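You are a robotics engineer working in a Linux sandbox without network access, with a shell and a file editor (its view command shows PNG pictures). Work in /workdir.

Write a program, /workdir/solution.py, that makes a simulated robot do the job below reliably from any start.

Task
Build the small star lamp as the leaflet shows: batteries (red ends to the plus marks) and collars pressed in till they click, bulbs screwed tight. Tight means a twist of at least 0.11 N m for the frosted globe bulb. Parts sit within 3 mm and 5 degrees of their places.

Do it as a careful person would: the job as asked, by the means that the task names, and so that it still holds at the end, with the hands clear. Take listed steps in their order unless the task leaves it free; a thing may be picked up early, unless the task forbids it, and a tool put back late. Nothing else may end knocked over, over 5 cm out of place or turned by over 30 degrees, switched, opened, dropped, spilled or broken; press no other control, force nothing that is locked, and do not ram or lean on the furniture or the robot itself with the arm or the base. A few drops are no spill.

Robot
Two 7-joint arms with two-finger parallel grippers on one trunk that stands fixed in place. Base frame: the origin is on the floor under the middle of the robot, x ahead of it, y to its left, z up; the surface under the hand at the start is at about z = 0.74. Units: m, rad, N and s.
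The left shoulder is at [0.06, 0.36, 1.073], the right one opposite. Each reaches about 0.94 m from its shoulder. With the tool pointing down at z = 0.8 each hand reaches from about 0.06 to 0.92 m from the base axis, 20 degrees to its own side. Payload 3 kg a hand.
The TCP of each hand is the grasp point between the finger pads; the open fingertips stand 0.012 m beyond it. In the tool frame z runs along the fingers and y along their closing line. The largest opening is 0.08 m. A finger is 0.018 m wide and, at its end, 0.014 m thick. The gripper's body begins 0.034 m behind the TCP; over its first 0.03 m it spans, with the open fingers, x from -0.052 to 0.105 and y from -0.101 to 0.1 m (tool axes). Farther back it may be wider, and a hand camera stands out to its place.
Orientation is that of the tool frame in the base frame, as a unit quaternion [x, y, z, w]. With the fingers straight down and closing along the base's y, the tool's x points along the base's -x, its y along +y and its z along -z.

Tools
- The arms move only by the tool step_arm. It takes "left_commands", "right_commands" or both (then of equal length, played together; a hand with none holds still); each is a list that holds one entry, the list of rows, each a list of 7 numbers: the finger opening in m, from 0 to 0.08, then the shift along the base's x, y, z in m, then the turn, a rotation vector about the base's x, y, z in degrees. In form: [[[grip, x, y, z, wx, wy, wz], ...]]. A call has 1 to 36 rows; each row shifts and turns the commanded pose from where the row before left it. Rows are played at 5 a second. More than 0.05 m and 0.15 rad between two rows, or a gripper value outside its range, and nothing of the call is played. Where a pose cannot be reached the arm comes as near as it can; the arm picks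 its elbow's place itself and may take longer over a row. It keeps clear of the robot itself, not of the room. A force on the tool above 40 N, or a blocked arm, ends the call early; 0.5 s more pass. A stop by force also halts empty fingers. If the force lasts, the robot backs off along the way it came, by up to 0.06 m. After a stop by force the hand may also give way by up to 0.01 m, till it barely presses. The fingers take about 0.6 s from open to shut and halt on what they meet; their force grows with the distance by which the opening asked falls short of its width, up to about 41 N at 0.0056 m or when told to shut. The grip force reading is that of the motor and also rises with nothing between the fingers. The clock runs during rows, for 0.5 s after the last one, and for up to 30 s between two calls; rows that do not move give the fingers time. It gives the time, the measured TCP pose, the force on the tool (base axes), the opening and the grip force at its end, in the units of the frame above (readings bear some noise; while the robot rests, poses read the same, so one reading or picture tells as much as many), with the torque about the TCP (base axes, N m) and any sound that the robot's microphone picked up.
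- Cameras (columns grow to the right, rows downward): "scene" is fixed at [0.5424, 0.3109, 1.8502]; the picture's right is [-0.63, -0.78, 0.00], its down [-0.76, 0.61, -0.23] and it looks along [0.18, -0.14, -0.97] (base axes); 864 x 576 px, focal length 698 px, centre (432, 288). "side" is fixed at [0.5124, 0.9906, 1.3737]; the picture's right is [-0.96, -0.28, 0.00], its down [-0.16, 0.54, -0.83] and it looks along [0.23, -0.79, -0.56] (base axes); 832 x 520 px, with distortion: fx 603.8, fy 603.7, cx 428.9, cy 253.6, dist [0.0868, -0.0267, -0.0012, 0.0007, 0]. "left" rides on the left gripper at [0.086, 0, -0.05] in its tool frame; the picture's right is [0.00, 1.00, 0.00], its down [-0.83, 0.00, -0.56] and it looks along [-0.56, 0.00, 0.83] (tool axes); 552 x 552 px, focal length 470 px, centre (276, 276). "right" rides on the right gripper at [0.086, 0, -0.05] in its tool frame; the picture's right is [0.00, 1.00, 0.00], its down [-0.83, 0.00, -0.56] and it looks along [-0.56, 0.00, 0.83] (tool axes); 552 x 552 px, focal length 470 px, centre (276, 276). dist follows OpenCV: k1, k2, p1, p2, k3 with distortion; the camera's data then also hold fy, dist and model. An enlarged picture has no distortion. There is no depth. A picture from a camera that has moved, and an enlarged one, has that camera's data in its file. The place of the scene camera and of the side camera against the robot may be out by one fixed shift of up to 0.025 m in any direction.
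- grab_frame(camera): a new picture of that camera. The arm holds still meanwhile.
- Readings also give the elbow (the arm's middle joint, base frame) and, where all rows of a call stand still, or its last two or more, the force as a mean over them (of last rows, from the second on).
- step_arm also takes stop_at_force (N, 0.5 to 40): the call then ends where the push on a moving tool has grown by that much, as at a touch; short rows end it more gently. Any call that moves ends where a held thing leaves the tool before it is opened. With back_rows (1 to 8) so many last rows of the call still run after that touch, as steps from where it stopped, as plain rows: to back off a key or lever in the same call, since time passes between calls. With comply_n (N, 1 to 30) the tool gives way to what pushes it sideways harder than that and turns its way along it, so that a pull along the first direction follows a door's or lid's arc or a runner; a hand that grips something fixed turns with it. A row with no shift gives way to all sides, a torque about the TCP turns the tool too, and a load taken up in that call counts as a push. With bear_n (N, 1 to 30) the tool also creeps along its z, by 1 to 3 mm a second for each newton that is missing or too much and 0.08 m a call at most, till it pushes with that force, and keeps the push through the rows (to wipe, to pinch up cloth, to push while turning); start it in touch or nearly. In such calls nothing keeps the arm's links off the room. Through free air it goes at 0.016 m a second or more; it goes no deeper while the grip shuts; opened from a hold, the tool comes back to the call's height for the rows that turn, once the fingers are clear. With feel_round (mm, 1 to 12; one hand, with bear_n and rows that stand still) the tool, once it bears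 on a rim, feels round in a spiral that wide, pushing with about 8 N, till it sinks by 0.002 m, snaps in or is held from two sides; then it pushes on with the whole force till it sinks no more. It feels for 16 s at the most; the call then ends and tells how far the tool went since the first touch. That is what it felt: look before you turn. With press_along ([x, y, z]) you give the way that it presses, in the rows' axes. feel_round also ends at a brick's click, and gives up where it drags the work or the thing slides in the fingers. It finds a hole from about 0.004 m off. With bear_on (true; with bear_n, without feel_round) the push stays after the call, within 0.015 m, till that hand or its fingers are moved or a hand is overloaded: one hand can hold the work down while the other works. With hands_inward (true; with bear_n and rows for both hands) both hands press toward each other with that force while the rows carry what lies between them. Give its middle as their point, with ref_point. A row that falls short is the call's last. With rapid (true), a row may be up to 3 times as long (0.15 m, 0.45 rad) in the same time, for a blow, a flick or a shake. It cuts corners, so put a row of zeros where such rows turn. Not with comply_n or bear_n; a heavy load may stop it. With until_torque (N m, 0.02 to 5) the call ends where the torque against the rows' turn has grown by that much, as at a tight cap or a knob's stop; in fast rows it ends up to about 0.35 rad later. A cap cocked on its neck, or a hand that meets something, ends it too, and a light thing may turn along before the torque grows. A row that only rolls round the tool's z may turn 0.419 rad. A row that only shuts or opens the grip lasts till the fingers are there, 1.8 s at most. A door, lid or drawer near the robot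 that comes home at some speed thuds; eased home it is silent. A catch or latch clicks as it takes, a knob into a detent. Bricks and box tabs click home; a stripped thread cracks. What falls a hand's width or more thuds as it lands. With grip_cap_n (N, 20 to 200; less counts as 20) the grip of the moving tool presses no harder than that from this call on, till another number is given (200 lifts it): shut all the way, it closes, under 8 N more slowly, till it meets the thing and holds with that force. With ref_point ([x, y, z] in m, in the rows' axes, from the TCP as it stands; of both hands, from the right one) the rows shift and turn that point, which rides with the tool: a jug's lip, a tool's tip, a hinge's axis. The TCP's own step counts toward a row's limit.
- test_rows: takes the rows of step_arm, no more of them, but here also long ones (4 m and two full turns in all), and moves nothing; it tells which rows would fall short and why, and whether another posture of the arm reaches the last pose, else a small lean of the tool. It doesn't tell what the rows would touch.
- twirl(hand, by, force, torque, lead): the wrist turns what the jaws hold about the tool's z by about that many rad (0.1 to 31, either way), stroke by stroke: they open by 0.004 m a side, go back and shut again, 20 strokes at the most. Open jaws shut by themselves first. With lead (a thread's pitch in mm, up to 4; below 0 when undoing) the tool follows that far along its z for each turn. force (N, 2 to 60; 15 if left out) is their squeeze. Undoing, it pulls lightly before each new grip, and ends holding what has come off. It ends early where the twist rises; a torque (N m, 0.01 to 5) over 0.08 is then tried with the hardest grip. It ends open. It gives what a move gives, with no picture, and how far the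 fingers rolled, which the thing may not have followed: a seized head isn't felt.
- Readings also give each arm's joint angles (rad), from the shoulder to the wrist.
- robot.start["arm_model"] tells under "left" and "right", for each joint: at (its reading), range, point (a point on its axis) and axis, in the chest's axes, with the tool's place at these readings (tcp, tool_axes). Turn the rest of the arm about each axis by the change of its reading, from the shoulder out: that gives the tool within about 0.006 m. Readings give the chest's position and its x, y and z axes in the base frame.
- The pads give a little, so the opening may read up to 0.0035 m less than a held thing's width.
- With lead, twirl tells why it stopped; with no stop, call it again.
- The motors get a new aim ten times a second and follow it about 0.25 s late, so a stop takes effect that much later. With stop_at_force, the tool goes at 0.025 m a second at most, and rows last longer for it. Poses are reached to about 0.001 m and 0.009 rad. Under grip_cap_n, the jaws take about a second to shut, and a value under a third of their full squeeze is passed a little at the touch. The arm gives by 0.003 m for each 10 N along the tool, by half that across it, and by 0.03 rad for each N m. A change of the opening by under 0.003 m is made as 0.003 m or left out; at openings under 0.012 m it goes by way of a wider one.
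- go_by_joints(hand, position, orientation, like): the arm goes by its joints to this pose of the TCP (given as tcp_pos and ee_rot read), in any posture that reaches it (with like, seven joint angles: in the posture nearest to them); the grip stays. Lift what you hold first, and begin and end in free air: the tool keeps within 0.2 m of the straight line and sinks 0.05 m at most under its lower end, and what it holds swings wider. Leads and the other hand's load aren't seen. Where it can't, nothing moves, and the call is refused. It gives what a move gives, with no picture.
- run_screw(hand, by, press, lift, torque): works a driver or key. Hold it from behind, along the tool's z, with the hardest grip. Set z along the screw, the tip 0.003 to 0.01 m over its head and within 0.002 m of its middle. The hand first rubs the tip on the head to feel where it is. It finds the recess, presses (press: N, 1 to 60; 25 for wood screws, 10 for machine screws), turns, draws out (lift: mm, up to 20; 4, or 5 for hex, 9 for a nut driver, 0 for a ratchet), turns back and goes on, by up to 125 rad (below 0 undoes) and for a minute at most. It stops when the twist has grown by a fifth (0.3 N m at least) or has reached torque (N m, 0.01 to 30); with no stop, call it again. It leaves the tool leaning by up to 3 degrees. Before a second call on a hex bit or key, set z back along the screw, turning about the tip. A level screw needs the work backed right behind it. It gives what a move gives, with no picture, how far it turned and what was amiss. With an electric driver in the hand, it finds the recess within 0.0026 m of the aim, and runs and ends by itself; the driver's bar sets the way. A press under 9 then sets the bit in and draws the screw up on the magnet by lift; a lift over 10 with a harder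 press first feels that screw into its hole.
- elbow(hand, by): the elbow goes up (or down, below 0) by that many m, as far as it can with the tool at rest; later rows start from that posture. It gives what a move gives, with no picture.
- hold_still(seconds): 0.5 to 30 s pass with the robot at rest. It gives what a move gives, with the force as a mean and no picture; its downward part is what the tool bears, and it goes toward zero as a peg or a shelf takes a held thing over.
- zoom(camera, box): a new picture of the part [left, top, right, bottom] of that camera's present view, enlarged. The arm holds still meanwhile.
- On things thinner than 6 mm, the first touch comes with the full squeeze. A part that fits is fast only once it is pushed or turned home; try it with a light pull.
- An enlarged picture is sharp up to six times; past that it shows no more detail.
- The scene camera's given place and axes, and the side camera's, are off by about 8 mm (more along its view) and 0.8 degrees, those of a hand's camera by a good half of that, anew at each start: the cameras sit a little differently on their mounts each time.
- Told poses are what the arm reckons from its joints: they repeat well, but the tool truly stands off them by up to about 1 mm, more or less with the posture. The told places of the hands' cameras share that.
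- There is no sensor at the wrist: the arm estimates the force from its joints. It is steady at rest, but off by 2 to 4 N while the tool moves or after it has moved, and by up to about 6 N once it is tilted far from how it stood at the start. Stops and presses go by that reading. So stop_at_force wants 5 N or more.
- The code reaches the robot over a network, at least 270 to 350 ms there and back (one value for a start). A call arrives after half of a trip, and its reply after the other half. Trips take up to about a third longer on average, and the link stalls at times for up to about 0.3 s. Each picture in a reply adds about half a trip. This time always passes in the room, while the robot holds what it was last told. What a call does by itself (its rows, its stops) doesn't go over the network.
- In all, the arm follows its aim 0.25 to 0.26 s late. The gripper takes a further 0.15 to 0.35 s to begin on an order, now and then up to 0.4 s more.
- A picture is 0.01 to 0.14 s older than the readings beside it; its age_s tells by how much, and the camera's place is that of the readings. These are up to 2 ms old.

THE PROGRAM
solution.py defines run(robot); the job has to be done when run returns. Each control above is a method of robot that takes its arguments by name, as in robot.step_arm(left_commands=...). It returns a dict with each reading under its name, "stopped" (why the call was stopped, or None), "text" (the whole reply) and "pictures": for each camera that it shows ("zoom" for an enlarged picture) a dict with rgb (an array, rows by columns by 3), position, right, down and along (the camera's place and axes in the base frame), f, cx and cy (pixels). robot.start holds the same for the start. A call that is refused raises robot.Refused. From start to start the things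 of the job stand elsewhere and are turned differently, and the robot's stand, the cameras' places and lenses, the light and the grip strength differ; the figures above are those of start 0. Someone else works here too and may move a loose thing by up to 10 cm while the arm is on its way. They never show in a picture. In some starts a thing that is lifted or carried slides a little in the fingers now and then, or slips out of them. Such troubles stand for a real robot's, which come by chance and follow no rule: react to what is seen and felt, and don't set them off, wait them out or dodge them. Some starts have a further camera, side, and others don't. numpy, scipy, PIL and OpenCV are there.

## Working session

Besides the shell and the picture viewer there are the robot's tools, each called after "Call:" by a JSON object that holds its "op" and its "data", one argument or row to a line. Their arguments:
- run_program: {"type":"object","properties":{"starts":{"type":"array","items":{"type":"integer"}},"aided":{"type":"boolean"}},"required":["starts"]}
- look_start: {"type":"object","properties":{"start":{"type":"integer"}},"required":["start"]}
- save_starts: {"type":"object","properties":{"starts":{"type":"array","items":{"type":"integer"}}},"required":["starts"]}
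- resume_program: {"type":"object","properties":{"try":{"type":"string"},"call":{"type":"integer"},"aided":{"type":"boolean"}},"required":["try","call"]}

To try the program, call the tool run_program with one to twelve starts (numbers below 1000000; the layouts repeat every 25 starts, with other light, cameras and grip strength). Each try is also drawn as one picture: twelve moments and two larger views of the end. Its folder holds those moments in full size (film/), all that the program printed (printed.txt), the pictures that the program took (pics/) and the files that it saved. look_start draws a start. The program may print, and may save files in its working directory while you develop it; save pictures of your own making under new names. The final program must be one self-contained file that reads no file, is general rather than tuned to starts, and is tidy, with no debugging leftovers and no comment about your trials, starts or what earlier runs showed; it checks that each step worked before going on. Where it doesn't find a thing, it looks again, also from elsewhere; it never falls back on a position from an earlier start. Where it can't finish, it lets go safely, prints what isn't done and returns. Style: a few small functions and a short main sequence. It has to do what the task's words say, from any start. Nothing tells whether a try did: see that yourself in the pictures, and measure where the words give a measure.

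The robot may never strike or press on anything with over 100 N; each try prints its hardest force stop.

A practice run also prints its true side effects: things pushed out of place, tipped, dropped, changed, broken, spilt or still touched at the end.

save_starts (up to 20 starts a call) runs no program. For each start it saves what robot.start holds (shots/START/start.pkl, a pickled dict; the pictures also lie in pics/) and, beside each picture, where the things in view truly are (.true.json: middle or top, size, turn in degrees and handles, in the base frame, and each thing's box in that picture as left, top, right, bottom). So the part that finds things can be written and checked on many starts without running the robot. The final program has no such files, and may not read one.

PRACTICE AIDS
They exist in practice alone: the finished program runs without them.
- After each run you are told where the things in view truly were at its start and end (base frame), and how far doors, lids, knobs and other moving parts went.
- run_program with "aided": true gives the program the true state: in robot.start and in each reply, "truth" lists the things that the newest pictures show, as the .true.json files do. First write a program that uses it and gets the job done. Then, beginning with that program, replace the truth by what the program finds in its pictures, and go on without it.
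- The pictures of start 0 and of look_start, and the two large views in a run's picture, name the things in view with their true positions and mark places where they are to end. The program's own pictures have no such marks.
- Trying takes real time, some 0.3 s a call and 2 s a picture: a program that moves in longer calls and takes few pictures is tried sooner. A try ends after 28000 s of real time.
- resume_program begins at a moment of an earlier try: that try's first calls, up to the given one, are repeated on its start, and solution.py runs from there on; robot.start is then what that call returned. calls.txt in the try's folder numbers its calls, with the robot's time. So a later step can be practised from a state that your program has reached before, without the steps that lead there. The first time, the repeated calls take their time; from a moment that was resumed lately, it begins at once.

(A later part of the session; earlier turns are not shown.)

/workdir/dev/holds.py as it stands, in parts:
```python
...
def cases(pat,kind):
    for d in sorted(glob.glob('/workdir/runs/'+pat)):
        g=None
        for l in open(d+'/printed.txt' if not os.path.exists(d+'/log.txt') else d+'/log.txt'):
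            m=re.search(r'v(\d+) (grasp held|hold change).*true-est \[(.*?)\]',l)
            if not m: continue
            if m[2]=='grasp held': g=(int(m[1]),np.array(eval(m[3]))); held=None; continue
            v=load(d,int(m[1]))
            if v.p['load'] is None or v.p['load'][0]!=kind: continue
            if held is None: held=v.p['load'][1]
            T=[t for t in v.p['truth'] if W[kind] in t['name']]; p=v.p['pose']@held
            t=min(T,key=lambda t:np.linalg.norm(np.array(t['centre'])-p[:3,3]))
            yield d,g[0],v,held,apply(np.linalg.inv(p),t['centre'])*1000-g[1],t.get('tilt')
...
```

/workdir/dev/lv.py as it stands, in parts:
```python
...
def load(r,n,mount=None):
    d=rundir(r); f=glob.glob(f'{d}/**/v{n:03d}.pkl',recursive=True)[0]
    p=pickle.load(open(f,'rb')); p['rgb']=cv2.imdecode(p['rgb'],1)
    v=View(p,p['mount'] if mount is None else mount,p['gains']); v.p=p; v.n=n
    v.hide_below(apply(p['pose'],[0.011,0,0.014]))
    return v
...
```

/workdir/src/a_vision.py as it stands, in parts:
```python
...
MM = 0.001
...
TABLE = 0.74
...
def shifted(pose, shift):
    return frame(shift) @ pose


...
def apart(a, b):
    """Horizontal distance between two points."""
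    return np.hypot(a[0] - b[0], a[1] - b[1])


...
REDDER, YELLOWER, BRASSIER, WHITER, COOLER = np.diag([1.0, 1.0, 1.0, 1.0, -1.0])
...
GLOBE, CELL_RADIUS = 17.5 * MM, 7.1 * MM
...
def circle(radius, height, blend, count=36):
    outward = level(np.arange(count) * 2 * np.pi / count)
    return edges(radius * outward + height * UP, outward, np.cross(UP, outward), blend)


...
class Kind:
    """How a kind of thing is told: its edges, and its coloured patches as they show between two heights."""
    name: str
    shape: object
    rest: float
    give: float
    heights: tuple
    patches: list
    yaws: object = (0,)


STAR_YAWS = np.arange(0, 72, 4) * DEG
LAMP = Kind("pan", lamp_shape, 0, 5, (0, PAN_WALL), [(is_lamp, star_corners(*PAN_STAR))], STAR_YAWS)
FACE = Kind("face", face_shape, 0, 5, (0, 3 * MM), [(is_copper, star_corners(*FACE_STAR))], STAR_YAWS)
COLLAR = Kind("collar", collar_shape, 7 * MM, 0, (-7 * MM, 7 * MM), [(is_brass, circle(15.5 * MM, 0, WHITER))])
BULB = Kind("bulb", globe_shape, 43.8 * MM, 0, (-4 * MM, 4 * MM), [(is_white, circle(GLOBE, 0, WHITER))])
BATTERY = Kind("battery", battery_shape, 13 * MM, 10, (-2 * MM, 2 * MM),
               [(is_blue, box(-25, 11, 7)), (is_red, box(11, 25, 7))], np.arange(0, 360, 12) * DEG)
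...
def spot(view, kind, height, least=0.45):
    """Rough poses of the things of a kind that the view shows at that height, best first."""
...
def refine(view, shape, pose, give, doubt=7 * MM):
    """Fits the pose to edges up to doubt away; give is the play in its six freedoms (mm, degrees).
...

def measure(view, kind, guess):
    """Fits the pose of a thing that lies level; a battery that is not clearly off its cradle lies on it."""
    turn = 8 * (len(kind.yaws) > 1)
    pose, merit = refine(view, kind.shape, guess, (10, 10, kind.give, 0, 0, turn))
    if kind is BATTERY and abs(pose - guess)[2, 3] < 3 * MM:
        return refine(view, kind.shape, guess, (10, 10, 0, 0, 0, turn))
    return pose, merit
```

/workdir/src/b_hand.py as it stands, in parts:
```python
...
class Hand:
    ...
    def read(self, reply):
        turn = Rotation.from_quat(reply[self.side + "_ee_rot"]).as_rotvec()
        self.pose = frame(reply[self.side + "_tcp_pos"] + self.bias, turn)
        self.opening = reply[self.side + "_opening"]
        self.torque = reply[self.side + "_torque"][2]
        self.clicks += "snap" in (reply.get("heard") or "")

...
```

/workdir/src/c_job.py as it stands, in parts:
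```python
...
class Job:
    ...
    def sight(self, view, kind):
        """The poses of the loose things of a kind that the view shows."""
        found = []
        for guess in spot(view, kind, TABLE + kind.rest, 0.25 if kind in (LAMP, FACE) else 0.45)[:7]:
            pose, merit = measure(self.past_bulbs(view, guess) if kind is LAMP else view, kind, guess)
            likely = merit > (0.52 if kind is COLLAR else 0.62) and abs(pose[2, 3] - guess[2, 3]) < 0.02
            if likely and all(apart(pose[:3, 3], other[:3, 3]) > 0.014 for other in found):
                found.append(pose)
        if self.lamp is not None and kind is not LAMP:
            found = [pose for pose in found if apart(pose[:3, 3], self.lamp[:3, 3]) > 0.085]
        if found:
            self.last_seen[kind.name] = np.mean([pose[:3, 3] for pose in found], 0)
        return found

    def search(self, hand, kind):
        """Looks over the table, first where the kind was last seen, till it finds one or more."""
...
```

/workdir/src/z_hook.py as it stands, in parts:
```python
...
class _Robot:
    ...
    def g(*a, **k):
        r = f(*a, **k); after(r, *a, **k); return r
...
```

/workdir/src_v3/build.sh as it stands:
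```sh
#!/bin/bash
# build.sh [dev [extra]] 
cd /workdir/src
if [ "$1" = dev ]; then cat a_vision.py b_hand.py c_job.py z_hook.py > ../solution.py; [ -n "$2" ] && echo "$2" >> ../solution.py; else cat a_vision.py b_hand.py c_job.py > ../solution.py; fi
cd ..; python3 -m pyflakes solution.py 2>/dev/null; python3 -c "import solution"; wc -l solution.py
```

```bash
cd /workdir; grep -h -A8 "== fit_battery" runs/026_*/log.txt | grep -E "grasp held" | sed 's/.*true-est//' | head -40 | python3 -c "
import sys,re,numpy as np
a=np.array([eval(re.search(r'\[.*?\]',l).group(0)) for l in sys.stdin if '[' in l]); print(len(a),a.mean(0),a.std(0))"; diff <(grep -n "25\.\|CELL_RADIUS" src_v2/a_vision.py) <(grep -n "25\.\|CELL_RADIUS" src/a_vision.py); grep -A22 "== fit_battery \[0\]" runs/026_start25/log.txt | cut -c1-230
```

```text
20 [-0.175  0.04   0.   ] [0.58384501 0.46518813 0.        ]
0a1,4
> 169:GLOBE, CELL_RADIUS = 17.5 * MM, 7.1 * MM
> 255:    end, seam = circle(CELL_RADIUS, 25.05 * MM, COOLER), circle(CELL_RADIUS, -10.85 * MM, COOLER)
> 258:    return moved(np.vstack([end, seam, flanks(CELL_RADIUS, np.linspace(-8, 22, 16) * MM, eye, COOLER),
> 259:                            flanks(CELL_RADIUS, np.linspace(-22, -13, 5) * MM, eye, REDDER)]), laid)
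[  13.4 c7] == fit_battery [0] wall 28
[  16.9 c9]   v4 sight battery [[599.3, -39.8, 753.0], [640.8, -45.0, 753.0]]
[  19.8 c11]   v5 sight battery [[640.1, -40.3, 753.0], [598.3, -39.4, 753.0]]
[  22.1 c13]   v6 sight battery [[598.4, -39.9, 753.0], [640.4, -40.8, 753.0]]
[  22.1 c13]   v6 close [640.4 -40.8 753.0] [-0.0 -0.0 -91.4] q 0.82 truth [0.639, -0.041, 0.753] yaw -91.0 tilt 5
[  27.8 c17]   v7 grasp held [-0.3 0.0 9.2] [0.5 -179.8 0.4] bias [-0.4  0.7  1. ] op 0.0133 true-est [-0.8, -0.6, 0.0] yaw 0 tilt 9
[  31.6 c19]   v8 hold change [-0.0 0.1 1.4] [-0.0 0.0 -0.0] op 0.0133 q 0.38  true-est [0.1, -0.4, -0.2] yaw -0 tilt 9
[  31.6 c19]   v8 lamp [762.1 148.9 740.5] [0.0 0.0 -5.6] q 0.93
[  34.1 c21]   v9 hold change [0.0 0.3 1.5] [-0.0 -0.0 -0.0] op 0.0133 q 0.40  true-est [-0.6, -0.0, 0.6] yaw 1 tilt 9
[  36.3 c22]      l [12] [0.7767, 0.1475, 0.7703] f [-1.5, -2.8, 2.3] tq 0.3 op 0.0133   
[  36.3 c22]   set down off [-0.1 -0.1 6.2] [-0.0 -0.1 0.2]
[  38.5 c23]      l [22] [0.7762, 0.1476, 0.7639] f [1.8, -1.9, 0.2] tq 0.11 op 0.0133 STOP snap 
[  39.7 c24]      l [12] [0.7762, 0.1476, 0.7639] f [0.2, -2.1, 6.2] tq 0.22 op 0.0133   
[  43.5 c26] == fit_battery [1] wall 99
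[  46.1 c28]   v10 sight battery [[599.8, -39.7, 753.0]]
[  49.1 c30]   v11 sight battery [[599.4, -39.7, 753.0]]
[  49.1 c30]   v11 close [599.4 -39.7 753.0] [-0.0 -0.0 -91.3] q 0.85 truth [0.598, -0.039, 0.753] yaw -91.0 tilt 9
[  54.7 c34]   v12 grasp held [0.2 0.0 9.9] [-0.2 -180.0 0.4] bias [-0.1  0.5  0.9] op 0.0133 true-est [0.3, -0.1, -0.0] yaw 0 tilt 8
[  58.2 c36]   v13 hold change [-0.0 0.3 1.3] [0.0 -0.0 0.0] op 0.0129 q 0.44  true-est [0.3, -0.9, 0.2] yaw 0 tilt 8
[  58.2 c36]   v13 lamp [762.1 149.9 740.2] [0.0 0.0 -5.6] q 0.99
[  59.9 c38]   v14 hold change [0.0 0.2 1.3] [-0.0 -0.0 -0.0] op 0.0129 q 0.53  true-est [0.1, -0.2, 0.2] yaw -0 tilt 8
[  62.0 c39]      l [12] [0.7479, 0.1504, 0.7713] f [1.2, -1.0, 1.1] tq 0.11 op 0.0129   
[  62.0 c39]   set down off [0.1 0.1 6.5] [-0.3 0.1 0.2]
```

```bash
cd /workdir; ls runs/026_start25 | grep -v "^v[0-9]\|^state"; grep -n "CELL_RADIUS" runs/026_start25/*.py 2>/dev/null; python3 - <<'E'
p='src/a_vision.py'; s=open(p).read()
def rep(a,b,n=1):
    global s
    assert s.count(a)==n,(a,s.count(a)); s=s.replace(a,b)
rep("circle(CELL_RADIUS, 25.05 * MM, COOLER), circle(CELL_RADIUS, -10.85 * MM, COOLER)","circle(CELL_RADIUS, 24.5 * MM, COOLER), circle(CELL_RADIUS, -11.4 * MM, COOLER)")
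s=s[:s.index('\n\ndef measure(')]
s+='''

def measure(view, kind, guess):
    """Fits the pose of a thing that lies level, at whichever of its resting heights suits the view best."""
    give = (10, 10, 5 * (kind in (LAMP, FACE)), 0, 0, 8 * (len(kind.yaws) > 1))
    ray = guess[:3, 3] - view.camera[:3, 3]
    fits = [refine(view, kind.shape, shifted(guess, ray / ray[2] * (rest - kind.rests[0])), give) for rest in kind.rests]
    return max(fits, key=lambda fit: fit[1] - 0.1 * (fit is not fits[0]))
'''
rep('''    rest: float
    give: float
''','''    rests: tuple
''')
rep('lamp_shape, 0, 5,','lamp_shape, (0,),')
rep('face_shape, 0, 5,','face_shape, (0,),')
rep('collar_shape, 7 * MM, 0,','collar_shape, (7 * MM,),')
rep('globe_shape, 43.8 * MM, 0,','globe_shape, (43.8 * MM,),')
rep('battery_shape, 13 * MM, 10,','battery_shape, (13 * MM, CELL_RADIUS),')
open(p,'w').write(s)
p='src/c_job.py'; s=open(p).read()
rep("TABLE + kind.rest,","TABLE + kind.rests[0],")
rep("other[:3, 3]) > 0.014","other[:3, 3]) > 0.02")
open(p,'w').write(s)
E
src/build.sh dev; cd dev; python3 - <<'E'
from lv import *
import re
J=Job.__new__(Job); J.lamp=None; J.last_seen={}; J.bulbs={}
D=[];Q=[]
for d in sorted(glob.glob('/workdir/runs/02[56]_*')):
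    L=open(d+'/log.txt').read() if os.path.exists(d+'/log.txt') else open(d+'/printed.txt').read()
    for m in re.finditer(r'v(\d+) close \[(\S+) (\S+) 753.0\]',L):
        n=int(m.group(1)); v=load(d,n); old=np.array([float(m.group(2)),float(m.group(3))])/1000
        gs=spot(v,BATTERY,TABLE+.013); g=min(gs,key=lambda p:apart(p[:3,3],old))
        ray=g[:3,3]-v.camera[:3,3]
        f=[refine(v,battery_shape,shifted(g,ray/ray[2]*dz*MM),(10,10,0,0,0,8)) for dz in (0,-6,6)]
        D.append((f[0][0][:2,3]-old)*1000); Q.append([x[1] for x in f])
D=np.array(D);Q=np.array(Q); print(len(D),D.mean(0),D.std(0)); print(Q.mean(0),Q.min(0),Q.max(0)); print(np.sort(Q[:,0]-Q[:,1]).round(2)); print(np.sort(Q[:,0]-Q[:,2]).round(2))
E
```

```text
calls.txt
film
film.png
log.txt
pics
printed.txt
solution.py
1198 solution.py
51 [0.00103568 0.06093409] [0.03808177 0.04048825]
[0.97310206 0.66465561 0.52538964] [0.94871795 0.5        0.38461538] [0.98717949 0.80769231 0.69230769]
[0.17 0.19 0.19 0.21 0.21 0.22 0.22 0.22 0.22 0.23 0.23 0.23 0.23 0.24
 0.26 0.26 0.27 0.27 0.27 0.28 0.28 0.28 0.28 0.28 0.29 0.29 0.31 0.31
 0.31 0.31 0.32 0.32 0.33 0.33 0.33 0.35 0.35 0.35 0.36 0.36 0.4  0.4
 0.42 0.44 0.44 0.44 0.44 0.45 0.45 0.45 0.47]
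[0.28 0.35 0.37 0.37 0.37 0.37 0.38 0.38 0.38 0.4  0.4  0.4  0.41 0.41
 0.41 0.41 0.42 0.42 0.42 0.44 0.44 0.44 0.44 0.44 0.45 0.46 0.46 0.47
 0.47 0.47 0.47 0.47 0.47 0.49 0.49 0.49 0.49 0.49 0.49 0.5  0.5  0.5
 0.5  0.5  0.5  0.5  0.5  0.51 0.51 0.53 0.59]
```

Call:
{"op": "run_program", "data": {
  "starts": [48,49,50,51,52,53,54,55,56,61,64,71]
}}

```text
start 48: the program ran to its end; ended at 520 s after 325 calls; force stops 0; side effects: sl bulb1 on the floor; picture: runs/027_start48/film.png
truly, at the start (base frame, m): black star pan middle [0.795, 0.155, 0.762], turned -94.0 degrees; copper star face middle [0.806, 0.452, 0.753], turned -84.0 degrees; blue battery middle [0.595, -0.042, 0.753], turned -102.0 degrees; blue battery middle [0.635, -0.051, 0.753], turned -102.0 degrees; brass collar middle [0.701, -0.057, 0.747], turned -118.0 degrees; brass collar middle [0.74, -0.118, 0.747], turned -89.0 degrees; brass collar middle [0.609, -0.124, 0.747], turned -76.0 degrees; brass collar middle [0.741, -0.2, 0.747], turned -86.0 degrees; brass collar middle [0.639, -0.222, 0.747], turned -81.0 degrees; frosted globe bulb middle [0.867, -0.061, 0.773], turned -85.0 degrees; frosted globe bulb middle [0.873, -0.129, 0.773], turned -85.0 degrees; frosted globe bulb middle [0.879, -0.197, 0.773], turned -85.0 degrees; frosted globe bulb middle [0.806, -0.101, 0.773], turned -85.0 degrees; frosted globe bulb middle [0.812, -0.168, 0.773], turned -85.0 degrees; battery rest middle [0.615, -0.046, 0.744], turned -102.0 degrees; gingerbread fence middle [0.699, -0.397, 0.77], turned -90.0 degrees
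truly, at the end (base frame, m): black star pan middle [0.672, 0.144, 0.762], turned -85.0 degrees; copper star face middle [0.671, 0.144, 0.779], turned -85.0 degrees; blue battery middle [0.645, 0.142, 0.756], turned -84.0 degrees; blue battery middle [0.674, 0.144, 0.756], turned -84.0 degrees; brass collar middle [0.604, 0.094, 0.777], turned -90.0 degrees; brass collar middle [0.689, 0.075, 0.777], turned -72.0 degrees; brass collar middle [0.596, 0.181, 0.777], turned -54.0 degrees; brass collar middle [0.733, 0.15, 0.777], turned -64.0 degrees; brass collar middle [0.676, 0.215, 0.777], turned -40.0 degrees; frosted globe bulb middle [0.596, 0.181, 0.806], turned -57.0 degrees; frosted globe bulb middle [0.202, -1.582, 0.002], turned 8.0 degrees; frosted globe bulb middle [0.689, 0.075, 0.806], turned -62.0 degrees; frosted globe bulb middle [0.676, 0.215, 0.806], turned -60.0 degrees; frosted globe bulb middle [0.733, 0.15, 0.806], turned -61.0 degrees; gingerbread fence middle [0.699, -0.397, 0.77], turned -90.0 degrees; flat-topped fir biscuit middle [0.749, -0.402, 0.785], turned -90.0 degrees
fit_collar: the fingers missed the collar
stand_bulb: the bulb does not stand in its socket
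stand_bulb: no bulb is to be seen
stand_bulb: no bulb is to be seen
stand_bulb: no bulb is to be seen
stand_bulb: no bulb is to be seen
stand_bulb: no bulb is to be seen
stand_bulb: no bulb is to be seen
Not done: bulbs (stand_bulb kept failing).

start 49: the program ran to its end; ended at 730 s after 404 calls; force stops 0; side effects: none; picture: runs/027_start49/film.png
truly, at the start (base frame, m): black star pan middle [0.721, 0.148, 0.762], turned -97.0 degrees; copper star face middle [0.733, 0.472, 0.753], turned -90.0 degrees; blue battery middle [0.587, -0.05, 0.753], turned -84.0 degrees; blue battery middle [0.628, -0.046, 0.753], turned -84.0 degrees; brass collar middle [0.723, -0.061, 0.747], turned -78.0 degrees; brass collar middle [0.746, -0.127, 0.747], turned -85.0 degrees; brass collar middle [0.729, -0.187, 0.747], turned -94.0 degrees; brass collar middle [0.623, -0.133, 0.747], turned -69.0 degrees; brass collar middle [0.635, -0.248, 0.747], turned -88.0 degrees; frosted globe bulb middle [0.888, -0.107, 0.773], turned -90.0 degrees; frosted globe bulb middle [0.888, -0.175, 0.773], turned -90.0 degrees; frosted globe bulb middle [0.888, -0.243, 0.773], turned -90.0 degrees; frosted globe bulb middle [0.824, -0.141, 0.773], turned -90.0 degrees; frosted globe bulb middle [0.824, -0.209, 0.773], turned -90.0 degrees; battery rest middle [0.608, -0.048, 0.744], turned -84.0 degrees; red door biscuit middle [0.699, -0.949, 0.777], turned -90.0 degrees
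truly, at the end (base frame, m): black star pan middle [0.673, 0.137, 0.762], turned -115.0 degrees; copper star face middle [0.672, 0.138, 0.78], turned -115.0 degrees; blue battery middle [0.649, 0.149, 0.756], turned -115.0 degrees; blue battery middle [0.675, 0.136, 0.756], turned -115.0 degrees; brass collar middle [0.589, 0.128, 0.777], turned -82.0 degrees; brass collar middle [0.653, 0.069, 0.777], turned -89.0 degrees; brass collar middle [0.729, 0.111, 0.777], turned -105.0 degrees; brass collar middle [0.626, 0.207, 0.777], turned -66.0 degrees; brass collar middle [0.712, 0.196, 0.777], turned -86.0 degrees; frosted globe bulb middle [0.589, 0.128, 0.797], turned -96.0 degrees; frosted globe bulb middle [0.626, 0.207, 0.797], turned -87.0 degrees; frosted globe bulb middle [0.653, 0.069, 0.797], turned -93.0 degrees; frosted globe bulb middle [0.712, 0.196, 0.797], turned -92.0 degrees; frosted globe bulb middle [0.729, 0.111, 0.797], turned -93.0 degrees; gingerbread fence middle [0.699, -0.397, 0.77], turned -90.0 degrees; flat-topped fir biscuit middle [0.749, -0.402, 0.785], turned -90.0 degrees
fit_collar: the fingers missed the collar

start 50: the program ran to its end; ended at 722 s after 396 calls; force stops 0; side effects: none; picture: runs/027_start50/film.png
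truly, at the start (base frame, m): black star pan middle [0.774, 0.147, 0.762], turned -96.0 degrees; copper star face middle [0.763, 0.485, 0.753], turned -68.0 degrees; blue battery middle [0.598, -0.039, 0.753], turned -92.0 degrees; blue battery middle [0.639, -0.041, 0.753], turned -91.0 degrees; brass collar middle [0.708, -0.045, 0.747], turned -114.0 degrees; brass collar middle [0.727, -0.098, 0.747], turned -84.0 degrees; brass collar middle [0.711, -0.206, 0.747], turned -89.0 degrees; brass collar middle [0.628, -0.132, 0.747], turned -114.0 degrees; brass collar middle [0.76, -0.269, 0.747], turned -68.0 degrees; frosted globe bulb middle [0.876, -0.069, 0.773], turned -89.0 degrees; frosted globe bulb middle [0.877, -0.137, 0.773], turned -89.0 degrees; frosted globe bulb middle [0.878, -0.205, 0.773], turned -89.0 degrees; frosted globe bulb middle [0.812, -0.104, 0.773], turned -89.0 degrees; frosted globe bulb middle [0.813, -0.172, 0.773], turned -89.0 degrees; battery rest middle [0.619, -0.04, 0.744], turned -92.0 degrees; gingerbread fence middle [0.699, -0.397, 0.77], turned -90.0 degrees
truly, at the end (base frame, m): black star pan middle [0.676, 0.134, 0.762], turned -105.0 degrees; copper star face middle [0.676, 0.134, 0.779], turned -105.0 degrees; blue battery middle [0.65, 0.141, 0.756], turned -105.0 degrees; blue battery middle [0.678, 0.134, 0.756], turned -105.0 degrees; brass collar middle [0.595, 0.111, 0.777], turned -116.0 degrees; brass collar middle [0.617, 0.195, 0.777], turned -79.0 degrees; brass collar middle [0.668, 0.063, 0.777], turned -81.0 degrees; brass collar middle [0.736, 0.118, 0.777], turned -118.0 degrees; brass collar middle [0.704, 0.199, 0.777], turned -53.0 degrees; frosted globe bulb middle [0.595, 0.111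, 0.797], turned -89.0 degrees; frosted globe bulb middle [0.617, 0.195, 0.797], turned -78.0 degrees; frosted globe bulb middle [0.668, 0.063, 0.797], turned -85.0 degrees; frosted globe bulb middle [0.704, 0.199, 0.797], turned -85.0 degrees; frosted globe bulb middle [0.736, 0.118, 0.797], turned -86.0 degrees; gingerbread fence middle [0.699, -0.397, 0.77], turned -90.0 degrees; flat-topped fir biscuit middle [0.749, -0.402, 0.785], turned -90.0 degrees
fit_collar: the fingers missed the collar

start 51: the program ran to its end; ended at 697 s after 397 calls; force stops 0; side effects: none; picture: runs/027_start51/film.png
truly, at the start (base frame, m): black star pan middle [0.786, 0.146, 0.762], turned -77.0 degrees; copper star face middle [0.807, 0.482, 0.753], turned -108.0 degrees; blue battery middle [0.63, -0.057, 0.753], turned -109.0 degrees; blue battery middle [0.669, -0.07, 0.753], turned -109.0 degrees; brass collar middle [0.736, -0.078, 0.747], turned -90.0 degrees; brass collar middle [0.719, -0.125, 0.747], turned -94.0 degrees; brass collar middle [0.707, -0.223, 0.747], turned -82.0 degrees; brass collar middle [0.662, -0.14, 0.747], turned -87.0 degrees; brass collar middle [0.606, -0.193, 0.747], turned -109.0 degrees; frosted globe bulb middle [0.869, -0.071, 0.773], turned -90.0 degrees; frosted globe bulb middle [0.869, -0.139, 0.773], turned -90.0 degrees; frosted globe bulb middle [0.869, -0.207, 0.773], turned -90.0 degrees; frosted globe bulb middle [0.805, -0.105, 0.773], turned -90.0 degrees; frosted globe bulb middle [0.805, -0.173, 0.773], turned -90.0 degrees; gingerbread fence middle [0.699, -0.397, 0.77], turned -90.0 degrees; flat-topped fir biscuit middle [0.749, -0.402, 0.785], turned -90.0 degrees
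truly, at the end (base frame, m): black star pan middle [0.682, 0.135, 0.762], turned -110.0 degrees; copper star face middle [0.669, 0.128, 0.779], turned 178.0 degrees; blue battery middle [0.657, 0.144, 0.756], turned -110.0 degrees; blue battery middle [0.684, 0.134, 0.756], turned -110.0 degrees; brass collar middle [0.599, 0.119, 0.777], turned -111.0 degrees; brass collar middle [0.629, 0.201, 0.777], turned -106.0 degrees; brass collar middle [0.716, 0.198, 0.777], turned -77.0 degrees; brass collar middle [0.667, 0.065, 0.777], turned -98.0 degrees; brass collar middle [0.74, 0.114, 0.777], turned -115.0 degrees; frosted globe bulb middle [0.599, 0.119, 0.797], turned -96.0 degrees; frosted globe bulb middle [0.629, 0.201, 0.797], turned -86.0 degrees; frosted globe bulb middle [0.667, 0.065, 0.797], turned -91.0 degrees; frosted globe bulb middle [0.716, 0.198, 0.797], turned -107.0 degrees; frosted globe bulb middle [0.74, 0.114, 0.797], turned -92.0 degrees; gingerbread fence middle [0.699, -0.397, 0.77], turned -90.0 degrees; flat-topped fir biscuit middle [0.749, -0.402, 0.785], turned -90.0 degrees

start 52: the program ran to its end; ended at 185 s after 116 calls; force stops 0; side effects: none; picture: runs/027_start52/film.png
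truly, at the start (base frame, m): black star pan middle [0.711, 0.135, 0.762], turned -81.0 degrees; copper star face middle [0.784, 0.467, 0.753], turned -94.0 degrees; blue battery middle [0.613, -0.071, 0.753], turned -94.0 degrees; blue battery middle [0.654, -0.074, 0.753], turned -94.0 degrees; brass collar middle [0.716, -0.046, 0.747], turned -86.0 degrees; brass collar middle [0.746, -0.114, 0.747], turned -128.0 degrees; brass collar middle [0.704, -0.233, 0.747], turned -102.0 degrees; brass collar middle [0.597, -0.157, 0.747], turned -108.0 degrees; brass collar middle [0.726, -0.172, 0.747], turned -110.0 degrees; frosted globe bulb middle [0.892, -0.109, 0.773], turned -85.0 degrees; frosted globe bulb middle [0.897, -0.177, 0.773], turned -85.0 degrees; frosted globe bulb middle [0.903, -0.245, 0.773], turned -85.0 degrees; frosted globe bulb middle [0.831, -0.148, 0.773], turned -85.0 degrees; frosted globe bulb middle [0.836, -0.216, 0.773], turned -85.0 degrees; battery rest middle [0.634, -0.072, 0.744], turned -94.0 degrees; gingerbread fence middle [0.699, -0.397, 0.77], turned -90.0 degrees
truly, at the end (base frame, m): black star pan middle [0.711, 0.136, 0.762], turned -81.0 degrees; copper star face middle [0.784, 0.467, 0.753], turned -94.0 degrees; blue battery middle [0.713, 0.136, 0.756], turned -81.0 degrees; blue battery middle [0.71, 0.07, 0.766], turned 100.0 degrees; brass collar middle [0.716, -0.046, 0.747], turned -86.0 degrees; brass collar middle [0.746, -0.114, 0.747], turned -128.0 degrees; brass collar middle [0.704, -0.233, 0.747], turned -102.0 degrees; brass collar middle [0.597, -0.157, 0.747], turned -108.0 degrees; brass collar middle [0.726, -0.172, 0.747], turned -110.0 degrees; frosted globe bulb middle [0.892,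 -0.109, 0.773], turned -85.0 degrees; frosted globe bulb middle [0.897, -0.177, 0.773], turned -85.0 degrees; frosted globe bulb middle [0.903, -0.245, 0.773], turned -85.0 degrees; frosted globe bulb middle [0.831, -0.148, 0.773], turned -85.0 degrees; frosted globe bulb middle [0.836, -0.216, 0.773], turned -85.0 degrees; gingerbread fence middle [0.699, -0.397, 0.77], turned -90.0 degrees; flat-topped fir biscuit middle [0.749, -0.402, 0.785], turned -90.0 degrees
fit_battery: the battery slipped out of the fingers
fit_battery: the battery is no longer where it was
fit_battery: the battery is no longer where it was
fit_battery: the battery is no longer where it was
fit_battery: the battery is no longer where it was
fit_battery: the battery is no longer where it was
fit_battery: the battery is no longer where it was
Not done: batteries, face, collars, bulbs (fit_battery kept failing).

start 53: the program ran to its end; ended at 705 s after 383 calls; force stops 0; side effects: none; picture: runs/027_start53/film.png
truly, at the start (base frame, m): black star pan middle [0.751, 0.132, 0.762], turned -91.0 degrees; copper star face middle [0.697, 0.434, 0.753], turned -90.0 degrees; blue battery middle [0.634, -0.071, 0.753], turned -82.0 degrees; blue battery middle [0.675, -0.065, 0.753], turned -82.0 degrees; brass collar middle [0.727, -0.038, 0.747], turned -80.0 degrees; brass collar middle [0.717, -0.136, 0.747], turned -89.0 degrees; brass collar middle [0.721, -0.207, 0.747], turned -97.0 degrees; brass collar middle [0.645, -0.137, 0.747], turned -78.0 degrees; brass collar middle [0.631, -0.198, 0.747], turned -93.0 degrees; frosted globe bulb middle [0.862, -0.074, 0.773], turned -91.0 degrees; frosted globe bulb middle [0.861, -0.142, 0.773], turned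 -91.0 degrees; frosted globe bulb middle [0.86, -0.21, 0.773], turned -91.0 degrees; frosted globe bulb middle [0.798, -0.107, 0.773], turned -91.0 degrees; frosted globe bulb middle [0.797, -0.175, 0.773], turned -91.0 degrees; battery rest middle [0.654, -0.068, 0.744], turned -82.0 degrees; gingerbread fence middle [0.699, -0.397, 0.77], turned -90.0 degrees
truly, at the end (base frame, m): black star pan middle [0.671, 0.145, 0.762], turned -90.0 degrees; copper star face middle [0.661, 0.134, 0.78], turned -162.0 degrees; blue battery middle [0.644, 0.145, 0.756], turned -90.0 degrees; blue battery middle [0.673, 0.145, 0.756], turned -91.0 degrees; brass collar middle [0.598, 0.102, 0.777], turned -70.0 degrees; brass collar middle [0.681, 0.075, 0.777], turned -76.0 degrees; brass collar middle [0.681, 0.215, 0.777], turned -71.0 degrees; brass collar middle [0.732, 0.145, 0.777], turned -64.0 degrees; brass collar middle [0.598, 0.189, 0.777], turned -67.0 degrees; frosted globe bulb middle [0.598, 0.102, 0.797], turned -75.0 degrees; frosted globe bulb middle [0.681, 0.075, 0.797], turned -75.0 degrees; frosted globe bulb middle [0.598, 0.189, 0.797], turned -61.0 degrees; frosted globe bulb middle [0.732, 0.145, 0.797], turned -77.0 degrees; frosted globe bulb middle [0.681, 0.215, 0.797], turned -66.0 degrees; gingerbread fence middle [0.699, -0.397, 0.77], turned -90.0 degrees; flat-topped fir biscuit middle [0.749, -0.402, 0.785], turned -90.0 degrees
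fit_collar: the collar is no longer where it was

start 54: the program ran to its end; ended at 692 s after 389 calls; force stops 0; side effects: none; picture: runs/027_start54/film.png
truly, at the start (base frame, m): black star pan middle [0.792, 0.129, 0.762], turned -92.0 degrees; copper star face middle [0.711, 0.479, 0.753], turned -85.0 degrees; blue battery middle [0.617, -0.067, 0.753], turned -87.0 degrees; blue battery middle [0.659, -0.065, 0.753], turned -87.0 degrees; brass collar middle [0.726, -0.063, 0.747], turned -92.0 degrees; brass collar middle [0.724, -0.129, 0.747], turned -58.0 degrees; brass collar middle [0.737, -0.214, 0.747], turned -105.0 degrees; brass collar middle [0.647, -0.148, 0.747], turned -86.0 degrees; brass collar middle [0.668, -0.198, 0.747], turned -82.0 degrees; frosted globe bulb middle [0.881, -0.093, 0.773], turned -89.0 degrees; frosted globe bulb middle [0.882, -0.161, 0.773], turned -89.0 degrees; frosted globe bulb middle [0.883, -0.229, 0.773], turned -89.0 degrees; frosted globe bulb middle [0.817, -0.128, 0.773], turned -89.0 degrees; frosted globe bulb middle [0.818, -0.196, 0.773], turned -89.0 degrees; gingerbread fence middle [0.699, -0.397, 0.77], turned -90.0 degrees; flat-topped fir biscuit middle [0.749, -0.402, 0.785], turned -90.0 degrees
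truly, at the end (base frame, m): black star pan middle [0.675, 0.135, 0.762], turned -104.0 degrees; copper star face middle [0.662, 0.126, 0.779], turned -176.0 degrees; blue battery middle [0.648, 0.142, 0.756], turned -104.0 degrees; blue battery middle [0.676, 0.135, 0.756], turned -104.0 degrees; brass collar middle [0.593, 0.11, 0.777], turned -95.0 degrees; brass collar middle [0.615, 0.195, 0.777], turned -50.0 degrees; brass collar middle [0.701, 0.201, 0.777], turned -94.0 degrees; brass collar middle [0.667, 0.064, 0.777], turned -60.0 degrees; brass collar middle [0.734, 0.12, 0.777], turned -80.0 degrees; frosted globe bulb middle [0.593, 0.11, 0.797], turned -86.0 degrees; frosted globe bulb middle [0.615, 0.195, 0.797], turned -76.0 degrees; frosted globe bulb middle [0.667, 0.064, 0.797], turned -83.0 degrees; frosted globe bulb middle [0.701, 0.201, 0.797], turned -82.0 degrees; frosted globe bulb middle [0.734, 0.12, 0.797], turned -83.0 degrees; gingerbread fence middle [0.699, -0.397, 0.77], turned -90.0 degrees; flat-topped fir biscuit middle [0.749, -0.402, 0.785], turned -90.0 degrees

start 55: the program ran to its end; ended at 675 s after 372 calls; force stops 0; side effects: none; picture: runs/027_start55/film.png
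truly, at the start (base frame, m): black star pan middle [0.747, 0.162, 0.762], turned -90.0 degrees; copper star face middle [0.757, 0.477, 0.753], turned -88.0 degrees; blue battery middle [0.617, -0.033, 0.753], turned -94.0 degrees; blue battery middle [0.658, -0.035, 0.753], turned -93.0 degrees; brass collar middle [0.743, -0.028, 0.747], turned -75.0 degrees; brass collar middle [0.708, -0.129, 0.747], turned -86.0 degrees; brass collar middle [0.745, -0.18, 0.747], turned -87.0 degrees; brass collar middle [0.638, -0.122, 0.747], turned -55.0 degrees; brass collar middle [0.733, -0.25, 0.747], turned -59.0 degrees; frosted globe bulb middle [0.875, -0.068, 0.773], turned -72.0 degrees; frosted globe bulb middle [0.895, -0.133, 0.773], turned -72.0 degrees; frosted globe bulb middle [0.916, -0.198, 0.773], turned -72.0 degrees; frosted globe bulb middle [0.824, -0.12, 0.773], turned -72.0 degrees; frosted globe bulb middle [0.845, -0.185, 0.773], turned -72.0 degrees; battery rest middle [0.638, -0.033, 0.744], turned -93.0 degrees; gingerbread fence middle [0.699, -0.397, 0.77], turned -90.0 degrees
truly, at the end (base frame, m): black star pan middle [0.674, 0.146, 0.762], turned -108.0 degrees; copper star face middle [0.662, 0.138, 0.779], turned -179.0 degrees; blue battery middle [0.648, 0.155, 0.756], turned -108.0 degrees; blue battery middle [0.676, 0.146, 0.756], turned -108.0 degrees; brass collar middle [0.592, 0.127, 0.777], turned -81.0 degrees; brass collar middle [0.705, 0.21, 0.777], turned -86.0 degrees; brass collar middle [0.618, 0.21, 0.777], turned -77.0 degrees; brass collar middle [0.662, 0.076, 0.777], turned -62.0 degrees; brass collar middle [0.733, 0.128, 0.777], turned -57.0 degrees; frosted globe bulb middle [0.662, 0.076, 0.797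], turned -80.0 degrees; frosted globe bulb middle [0.618, 0.21, 0.797], turned -65.0 degrees; frosted globe bulb middle [0.592, 0.127, 0.797], turned -67.0 degrees; frosted globe bulb middle [0.733, 0.128, 0.797], turned -75.0 degrees; frosted globe bulb middle [0.705, 0.21, 0.797], turned -65.0 degrees; gingerbread fence middle [0.699, -0.397, 0.77], turned -90.0 degrees; flat-topped fir biscuit middle [0.749, -0.402, 0.785], turned -90.0 degrees

start 56: the program ran to its end; ended at 705 s after 386 calls; force stops 0; side effects: none; picture: runs/027_start56/film.png
truly, at the start (base frame, m): black star pan middle [0.787, 0.156, 0.762], turned -94.0 degrees; copper star face middle [0.764, 0.488, 0.753], turned -92.0 degrees; blue battery middle [0.593, -0.066, 0.753], turned -72.0 degrees; blue battery middle [0.632, -0.053, 0.753], turned -72.0 degrees; brass collar middle [0.689, -0.078, 0.747], turned -59.0 degrees; brass collar middle [0.733, -0.143, 0.747], turned -96.0 degrees; brass collar middle [0.713, -0.236, 0.747], turned -69.0 degrees; brass collar middle [0.633, -0.155, 0.747], turned -93.0 degrees; brass collar middle [0.637, -0.21, 0.747], turned -67.0 degrees; frosted globe bulb middle [0.87, -0.034, 0.773], turned -83.0 degrees; frosted globe bulb middle [0.878, -0.101, 0.773], turned -83.0 degrees; frosted globe bulb middle [0.887, -0.169, 0.773], turned -83.0 degrees; frosted globe bulb middle [0.811, -0.076, 0.773], turned -83.0 degrees; frosted globe bulb middle [0.819, -0.143, 0.773], turned -83.0 degrees; gingerbread fence middle [0.699, -0.397, 0.77], turned -90.0 degrees; flat-topped fir biscuit middle [0.749, -0.402, 0.785], turned -90.0 degrees
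truly, at the end (base frame, m): black star pan middle [0.679, 0.142, 0.762], turned -97.0 degrees; copper star face middle [0.678, 0.143, 0.779], turned -97.0 degrees; blue battery middle [0.652, 0.145, 0.756], turned -96.0 degrees; blue battery middle [0.68, 0.142, 0.756], turned -96.0 degrees; brass collar middle [0.602, 0.108, 0.777], turned -50.0 degrees; brass collar middle [0.681, 0.071, 0.777], turned -90.0 degrees; brass collar middle [0.74, 0.135, 0.777], turned -53.0 degrees; brass collar middle [0.612, 0.194, 0.777], turned -100.0 degrees; brass collar middle [0.697, 0.211, 0.777], turned -48.0 degrees; frosted globe bulb middle [0.602, 0.108, 0.797], turned -77.0 degrees; frosted globe bulb middle [0.612, 0.194, 0.797], turned -67.0 degrees; frosted globe bulb middle [0.681, 0.071, 0.797], turned -73.0 degrees; frosted globe bulb middle [0.697, 0.211, 0.797], turned -72.0 degrees; frosted globe bulb middle [0.74, 0.135, 0.797], turned -73.0 degrees; gingerbread fence middle [0.699, -0.397, 0.77], turned -90.0 degrees; flat-topped fir biscuit middle [0.749, -0.402, 0.785], turned -90.0 degrees

start 61: the program ran to its end; ended at 705 s after 380 calls; force stops 0; side effects: none; picture: runs/027_start61/film.png
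truly, at the start (base frame, m): black star pan middle [0.799, 0.136, 0.762], turned -83.0 degrees; copper star face middle [0.747, 0.466, 0.753], turned -112.0 degrees; blue battery middle [0.607, -0.053, 0.753], turned -117.0 degrees; blue battery middle [0.644, -0.072, 0.753], turned -117.0 degrees; brass collar middle [0.621, 0.059, 0.747], turned -111.0 degrees; brass collar middle [0.74, -0.126, 0.747], turned -98.0 degrees; brass collar middle [0.747, -0.233, 0.747], turned -111.0 degrees; brass collar middle [0.67, -0.145, 0.747], turned -75.0 degrees; brass collar middle [0.744, -0.072, 0.747], turned -122.0 degrees; frosted globe bulb middle [0.89, -0.111, 0.773], turned -86.0 degrees; frosted globe bulb middle [0.895, -0.179, 0.773], turned -86.0 degrees; frosted globe bulb middle [0.9, -0.247, 0.773], turned -86.0 degrees; frosted globe bulb middle [0.828, -0.15, 0.773], turned -86.0 degrees; frosted globe bulb middle [0.833, -0.217, 0.773], turned -86.0 degrees; battery rest middle [0.625, -0.062, 0.744], turned -117.0 degrees; gingerbread fence middle [0.699, -0.397, 0.77], turned -90.0 degrees
truly, at the end (base frame, m): black star pan middle [0.68, 0.147, 0.762], turned -96.0 degrees; copper star face middle [0.669, 0.137, 0.779], turned -168.0 degrees; blue battery middle [0.652, 0.15, 0.756], turned -96.0 degrees; blue battery middle [0.681, 0.147, 0.756], turned -96.0 degrees; brass collar middle [0.602, 0.112, 0.777], turned -128.0 degrees; brass collar middle [0.697, 0.216, 0.777], turned -85.0 degrees; brass collar middle [0.74, 0.14, 0.777], turned -96.0 degrees; brass collar middle [0.682, 0.076, 0.777], turned -73.0 degrees; brass collar middle [0.612, 0.198, 0.777], turned -129.0 degrees; frosted globe bulb middle [0.602, 0.112, 0.797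], turned -74.0 degrees; frosted globe bulb middle [0.612, 0.198, 0.797], turned -65.0 degrees; frosted globe bulb middle [0.682, 0.076, 0.797], turned -71.0 degrees; frosted globe bulb middle [0.697, 0.216, 0.797], turned -69.0 degrees; frosted globe bulb middle [0.74, 0.14, 0.797], turned -71.0 degrees; gingerbread fence middle [0.699, -0.397, 0.77], turned -90.0 degrees; flat-topped fir biscuit middle [0.749, -0.402, 0.785], turned -90.0 degrees
fit_collar: the fingers missed the collar

start 64: the program ran to its end; ended at 708 s after 388 calls; force stops 0; side effects: none; picture: runs/027_start64/film.png
truly, at the start (base frame, m): black star pan middle [0.797, 0.148, 0.762], turned -94.0 degrees; copper star face middle [0.777, 0.462, 0.753], turned -83.0 degrees; blue battery middle [0.63, -0.048, 0.753], turned -89.0 degrees; blue battery middle [0.671, -0.047, 0.753], turned -89.0 degrees; brass collar middle [0.728, -0.06, 0.747], turned -102.0 degrees; brass collar middle [0.729, -0.131, 0.747], turned -85.0 degrees; brass collar middle [0.731, -0.199, 0.747], turned -110.0 degrees; brass collar middle [0.592, -0.132, 0.747], turned -67.0 degrees; brass collar middle [0.673, -0.199, 0.747], turned -60.0 degrees; frosted globe bulb middle [0.866, -0.062, 0.773], turned -92.0 degrees; frosted globe bulb middle [0.863, -0.13, 0.773], turned -92.0 degrees; frosted globe bulb middle [0.861, -0.198, 0.773], turned -92.0 degrees; frosted globe bulb middle [0.801, -0.093, 0.773], turned -92.0 degrees; frosted globe bulb middle [0.798, -0.161, 0.773], turned -92.0 degrees; gingerbread fence middle [0.699, -0.397, 0.77], turned -90.0 degrees; flat-topped fir biscuit middle [0.749, -0.402, 0.785], turned -90.0 degrees
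truly, at the end (base frame, m): black star pan middle [0.673, 0.135, 0.762], turned -109.0 degrees; copper star face middle [0.672, 0.135, 0.779], turned -109.0 degrees; blue battery middle [0.647, 0.144, 0.756], turned -110.0 degrees; blue battery middle [0.675, 0.134, 0.756], turned -109.0 degrees; brass collar middle [0.59, 0.118, 0.777], turned -105.0 degrees; brass collar middle [0.659, 0.065, 0.777], turned -94.0 degrees; brass collar middle [0.731, 0.114, 0.777], turned -111.0 degrees; brass collar middle [0.619, 0.2, 0.777], turned -69.0 degrees; brass collar middle [0.706, 0.198, 0.777], turned -56.0 degrees; frosted globe bulb middle [0.59, 0.118, 0.797], turned -97.0 degrees; frosted globe bulb middle [0.619, 0.2, 0.797], turned -87.0 degrees; frosted globe bulb middle [0.659, 0.065, 0.797], turned -93.0 degrees; frosted globe bulb middle [0.706, 0.198, 0.797], turned -93.0 degrees; frosted globe bulb middle [0.731, 0.114, 0.797], turned -94.0 degrees; gingerbread fence middle [0.699, -0.397, 0.77], turned -90.0 degrees; flat-topped fir biscuit middle [0.749, -0.402, 0.785], turned -90.0 degrees

start 71: the program ran to its end; ended at 692 s after 389 calls; force stops 0; side effects: none; picture: runs/027_start71/film.png
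truly, at the start (base frame, m): black star pan middle [0.812, 0.126, 0.762], turned -93.0 degrees; copper star face middle [0.734, 0.423, 0.753], turned -80.0 degrees; blue battery middle [0.6, -0.031, 0.753], turned -61.0 degrees; blue battery middle [0.637, -0.011, 0.753], turned -61.0 degrees; brass collar middle [0.712, -0.073, 0.747], turned -108.0 degrees; brass collar middle [0.721, -0.141, 0.747], turned -65.0 degrees; brass collar middle [0.709, -0.232, 0.747], turned -95.0 degrees; brass collar middle [0.639, -0.112, 0.747], turned -90.0 degrees; brass collar middle [0.606, -0.172, 0.747], turned -109.0 degrees; frosted globe bulb middle [0.876, -0.097, 0.773], turned -95.0 degrees; frosted globe bulb middle [0.87, -0.165, 0.773], turned -95.0 degrees; frosted globe bulb middle [0.865, -0.233, 0.773], turned -95.0 degrees; frosted globe bulb middle [0.809, -0.126, 0.773], turned -95.0 degrees; frosted globe bulb middle [0.804, -0.194, 0.773], turned -95.0 degrees; battery rest middle [0.618, -0.021, 0.744], turned -61.0 degrees; gingerbread fence middle [0.699, -0.397, 0.77], turned -90.0 degrees
truly, at the end (base frame, m): black star pan middle [0.671, 0.148, 0.762], turned -95.0 degrees; copper star face middle [0.66, 0.138, 0.78], turned -167.0 degrees; blue battery middle [0.644, 0.15, 0.756], turned -95.0 degrees; blue battery middle [0.673, 0.148, 0.756], turned -95.0 degrees; brass collar middle [0.595, 0.111, 0.777], turned -105.0 degrees; brass collar middle [0.675, 0.077, 0.777], turned -58.0 degrees; brass collar middle [0.732, 0.143, 0.777], turned -78.0 degrees; brass collar middle [0.602, 0.197, 0.777], turned -80.0 degrees; brass collar middle [0.687, 0.217, 0.777], turned -99.0 degrees; frosted globe bulb middle [0.595, 0.111, 0.797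], turned -83.0 degrees; frosted globe bulb middle [0.602, 0.197, 0.797], turned -73.0 degrees; frosted globe bulb middle [0.675, 0.077, 0.797], turned -79.0 degrees; frosted globe bulb middle [0.687, 0.217, 0.797], turned -79.0 degrees; frosted globe bulb middle [0.732, 0.143, 0.797], turned -80.0 degrees; gingerbread fence middle [0.699, -0.397, 0.77], turned -90.0 degrees; flat-topped fir biscuit middle [0.749, -0.402, 0.785], turned -90.0 degrees
```

```bash
cd /workdir; for s in 48 49 50 61; do echo "--- $s"; grep -B6 -A5 "setback the fingers missed" runs/027_start$s/log.txt | cut -c1-260; done
```

```text
--- 48
[ 110.6 c67]   v23 lamp [781.5 157.2 740.1] [0.0 0.0 -3.9] q 0.98
[ 110.6 c67]   seated True [-0.2 0.5 1.6] [-0.1 -0.0 -0.0] q 0.88
[ 110.6 c67] == fit_collar [3] wall 228
[ 120.7 c70]   v24 sight collar [[739.5, -117.0, 747.0], [699.6, -55.1, 747.0], [605.6, -124.1, 747.0], [740.7, -199.7, 747.0], [638.3, -221.4, 747.0]]
[ 123.3 c72]   v25 sight collar [[698.9, -56.4, 747.0], [738.7, -118.8, 747.0]]
[ 123.3 c72]   v25 close [698.9 -56.4 747.0] [0.0 0.0 0.0] q 0.84 
[ 128.9 c75] !!!! setback the fingers missed the collar
[ 133.9 c79]   v26 sight collar [[737.2, -6.9, 747.0], [605.4, -125.4, 747.0], [739.7, -118.4, 747.0]]
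[ 137.2 c81]   v27 sight collar [[736.1, -7.8, 747.0]]
[ 137.2 c81]   v27 close [736.1 -7.8 747.0] [0.0 0.0 0.0] q 0.12 
[ 143.2 c85]   v28 grasp held [-2.4 0.0 10.1] [-0.5 163.9 0.0] bias [-1.2 -0.2 -0.2] op 0.0293 
[ 145.9 c87]   v29 hold change [-0.0 -0.3 0.6] [-0.0 -0.0 0.0] op 0.0293 q 0.62  
--- 49
[ 134.2 c77]   v28 lamp [708.3 148.7 740.0] [0.0 0.0 -6.8] q 0.99
[ 134.2 c77]   seated True [0.5 -0.7 1.7] [-0.3 -0.0 -0.1] q 0.85
[ 134.2 c77] == fit_collar [3] wall 265
[ 142.8 c80]   v29 sight collar [[635.3, -248.7, 747.0], [729.1, -186.6, 747.0]]
[ 145.8 c82]   v30 sight collar [[746.9, -127.3, 747.0], [729.3, -188.0, 747.0]]
[ 145.8 c82]   v30 close [729.3 -188.0 747.0] [0.0 0.0 0.0] q 0.73 
[ 152.1 c85] !!!! setback the fingers missed the collar
[ 157.3 c89]   v31 sight collar [[747.4, -127.5, 747.0], [723.3, -60.8, 747.0], [622.0, -133.5, 747.0], [680.8, -147.1, 747.0]]
[ 160.1 c91]   v32 sight collar [[723.3, -62.1, 747.0], [747.2, -129.1, 747.0]]
[ 160.1 c91]   v32 close [723.3 -62.1 747.0] [0.0 0.0 0.0] q 0.73 
[ 165.6 c95]   v33 grasp held [-3.1 0.0 10.3] [0.4 164.0 0.1] bias [ 0.6 -1.2  0.1] op 0.0292 
[ 168.6 c97]   v34 hold change [-0.0 -0.2 1.0] [0.0 -0.0 -0.0] op 0.0292 q 0.57  
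--- 50
[ 114.3 c67]   v23 lamp [760.0 148.3 739.8] [0.0 0.0 -6.0] q 1.00
[ 114.3 c67]   seated True [-0.2 -0.8 1.2] [-0.1 -0.1 0.0] q 0.85
[ 114.3 c67] == fit_collar [3] wall 222
[ 124.8 c70]   v24 sight collar [[706.1, -45.7, 747.0]]
[ 127.7 c72]   v25 sight collar [[706.3, -45.9, 747.0], [726.0, -100.1, 747.0]]
[ 127.7 c72]   v25 close [706.3 -45.9 747.0] [0.0 0.0 0.0] q 0.68 
[ 133.3 c75] !!!! setback the fingers missed the collar
[ 138.8 c79]   v26 sight collar [[693.1, 25.7, 747.0]]
[ 141.8 c81]   v27 sight collar [[694.0, 24.1, 747.0]]
[ 141.8 c81]   v27 close [694.0 24.1 747.0] [0.0 0.0 0.0] q 0.90 
[ 147.3 c85]   v28 grasp held [-3.2 0.0 9.8] [0.0 164.0 0.2] bias [-0.7 -0.  -0.2] op 0.0299 
[ 149.7 c87]   v29 hold change [0.0 0.2 0.5] [0.0 -0.0 -0.0] op 0.0299 q 0.62  
--- 61
[ 176.6 c101]      r [30] [0.7212, 0.1706, 0.7991] f [-1.2, -0.5, 3.0] tq 0.11 op 0.0238 STOP snap 
[ 178.2 c102] == fit_collar [4] wall 386
[ 185.2 c105]   v33 lamp [786.8 133.4 740.2] [0.0 0.0 7.7] q 1.00
[ 199.7 c114]   v34 lamp [661.3 144.9 740.2] [0.0 0.0 5.6] q 0.99
[ 205.7 c117]   v35 sight collar [[670.2, -146.5, 747.0], [740.8, -127.8, 747.0]]
[ 205.7 c117]   v35 close [670.2 -146.5 747.0] [0.0 0.0 0.0] q 0.65 
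[ 211.9 c120] !!!! setback the fingers missed the collar
[ 217.2 c124]   v36 sight collar [[741.4, -127.1, 747.0], [582.0, -104.7, 747.0]]
[ 220.1 c126]   v37 sight collar [[582.7, -104.8, 747.0]]
[ 220.1 c126]   v37 close [582.7 -104.8 747.0] [0.0 0.0 0.0] q 0.79 
[ 226.3 c130]   v38 grasp held [-3.7 0.0 9.8] [-0.4 163.9 0.5] bias [ 0.7 -0.9 -0.2] op 0.03 
[ 229.3 c132]   v39 hold change [-0.0 -0.2 0.8] [-0.0 0.0 0.0] op 0.03 q 0.64  
```

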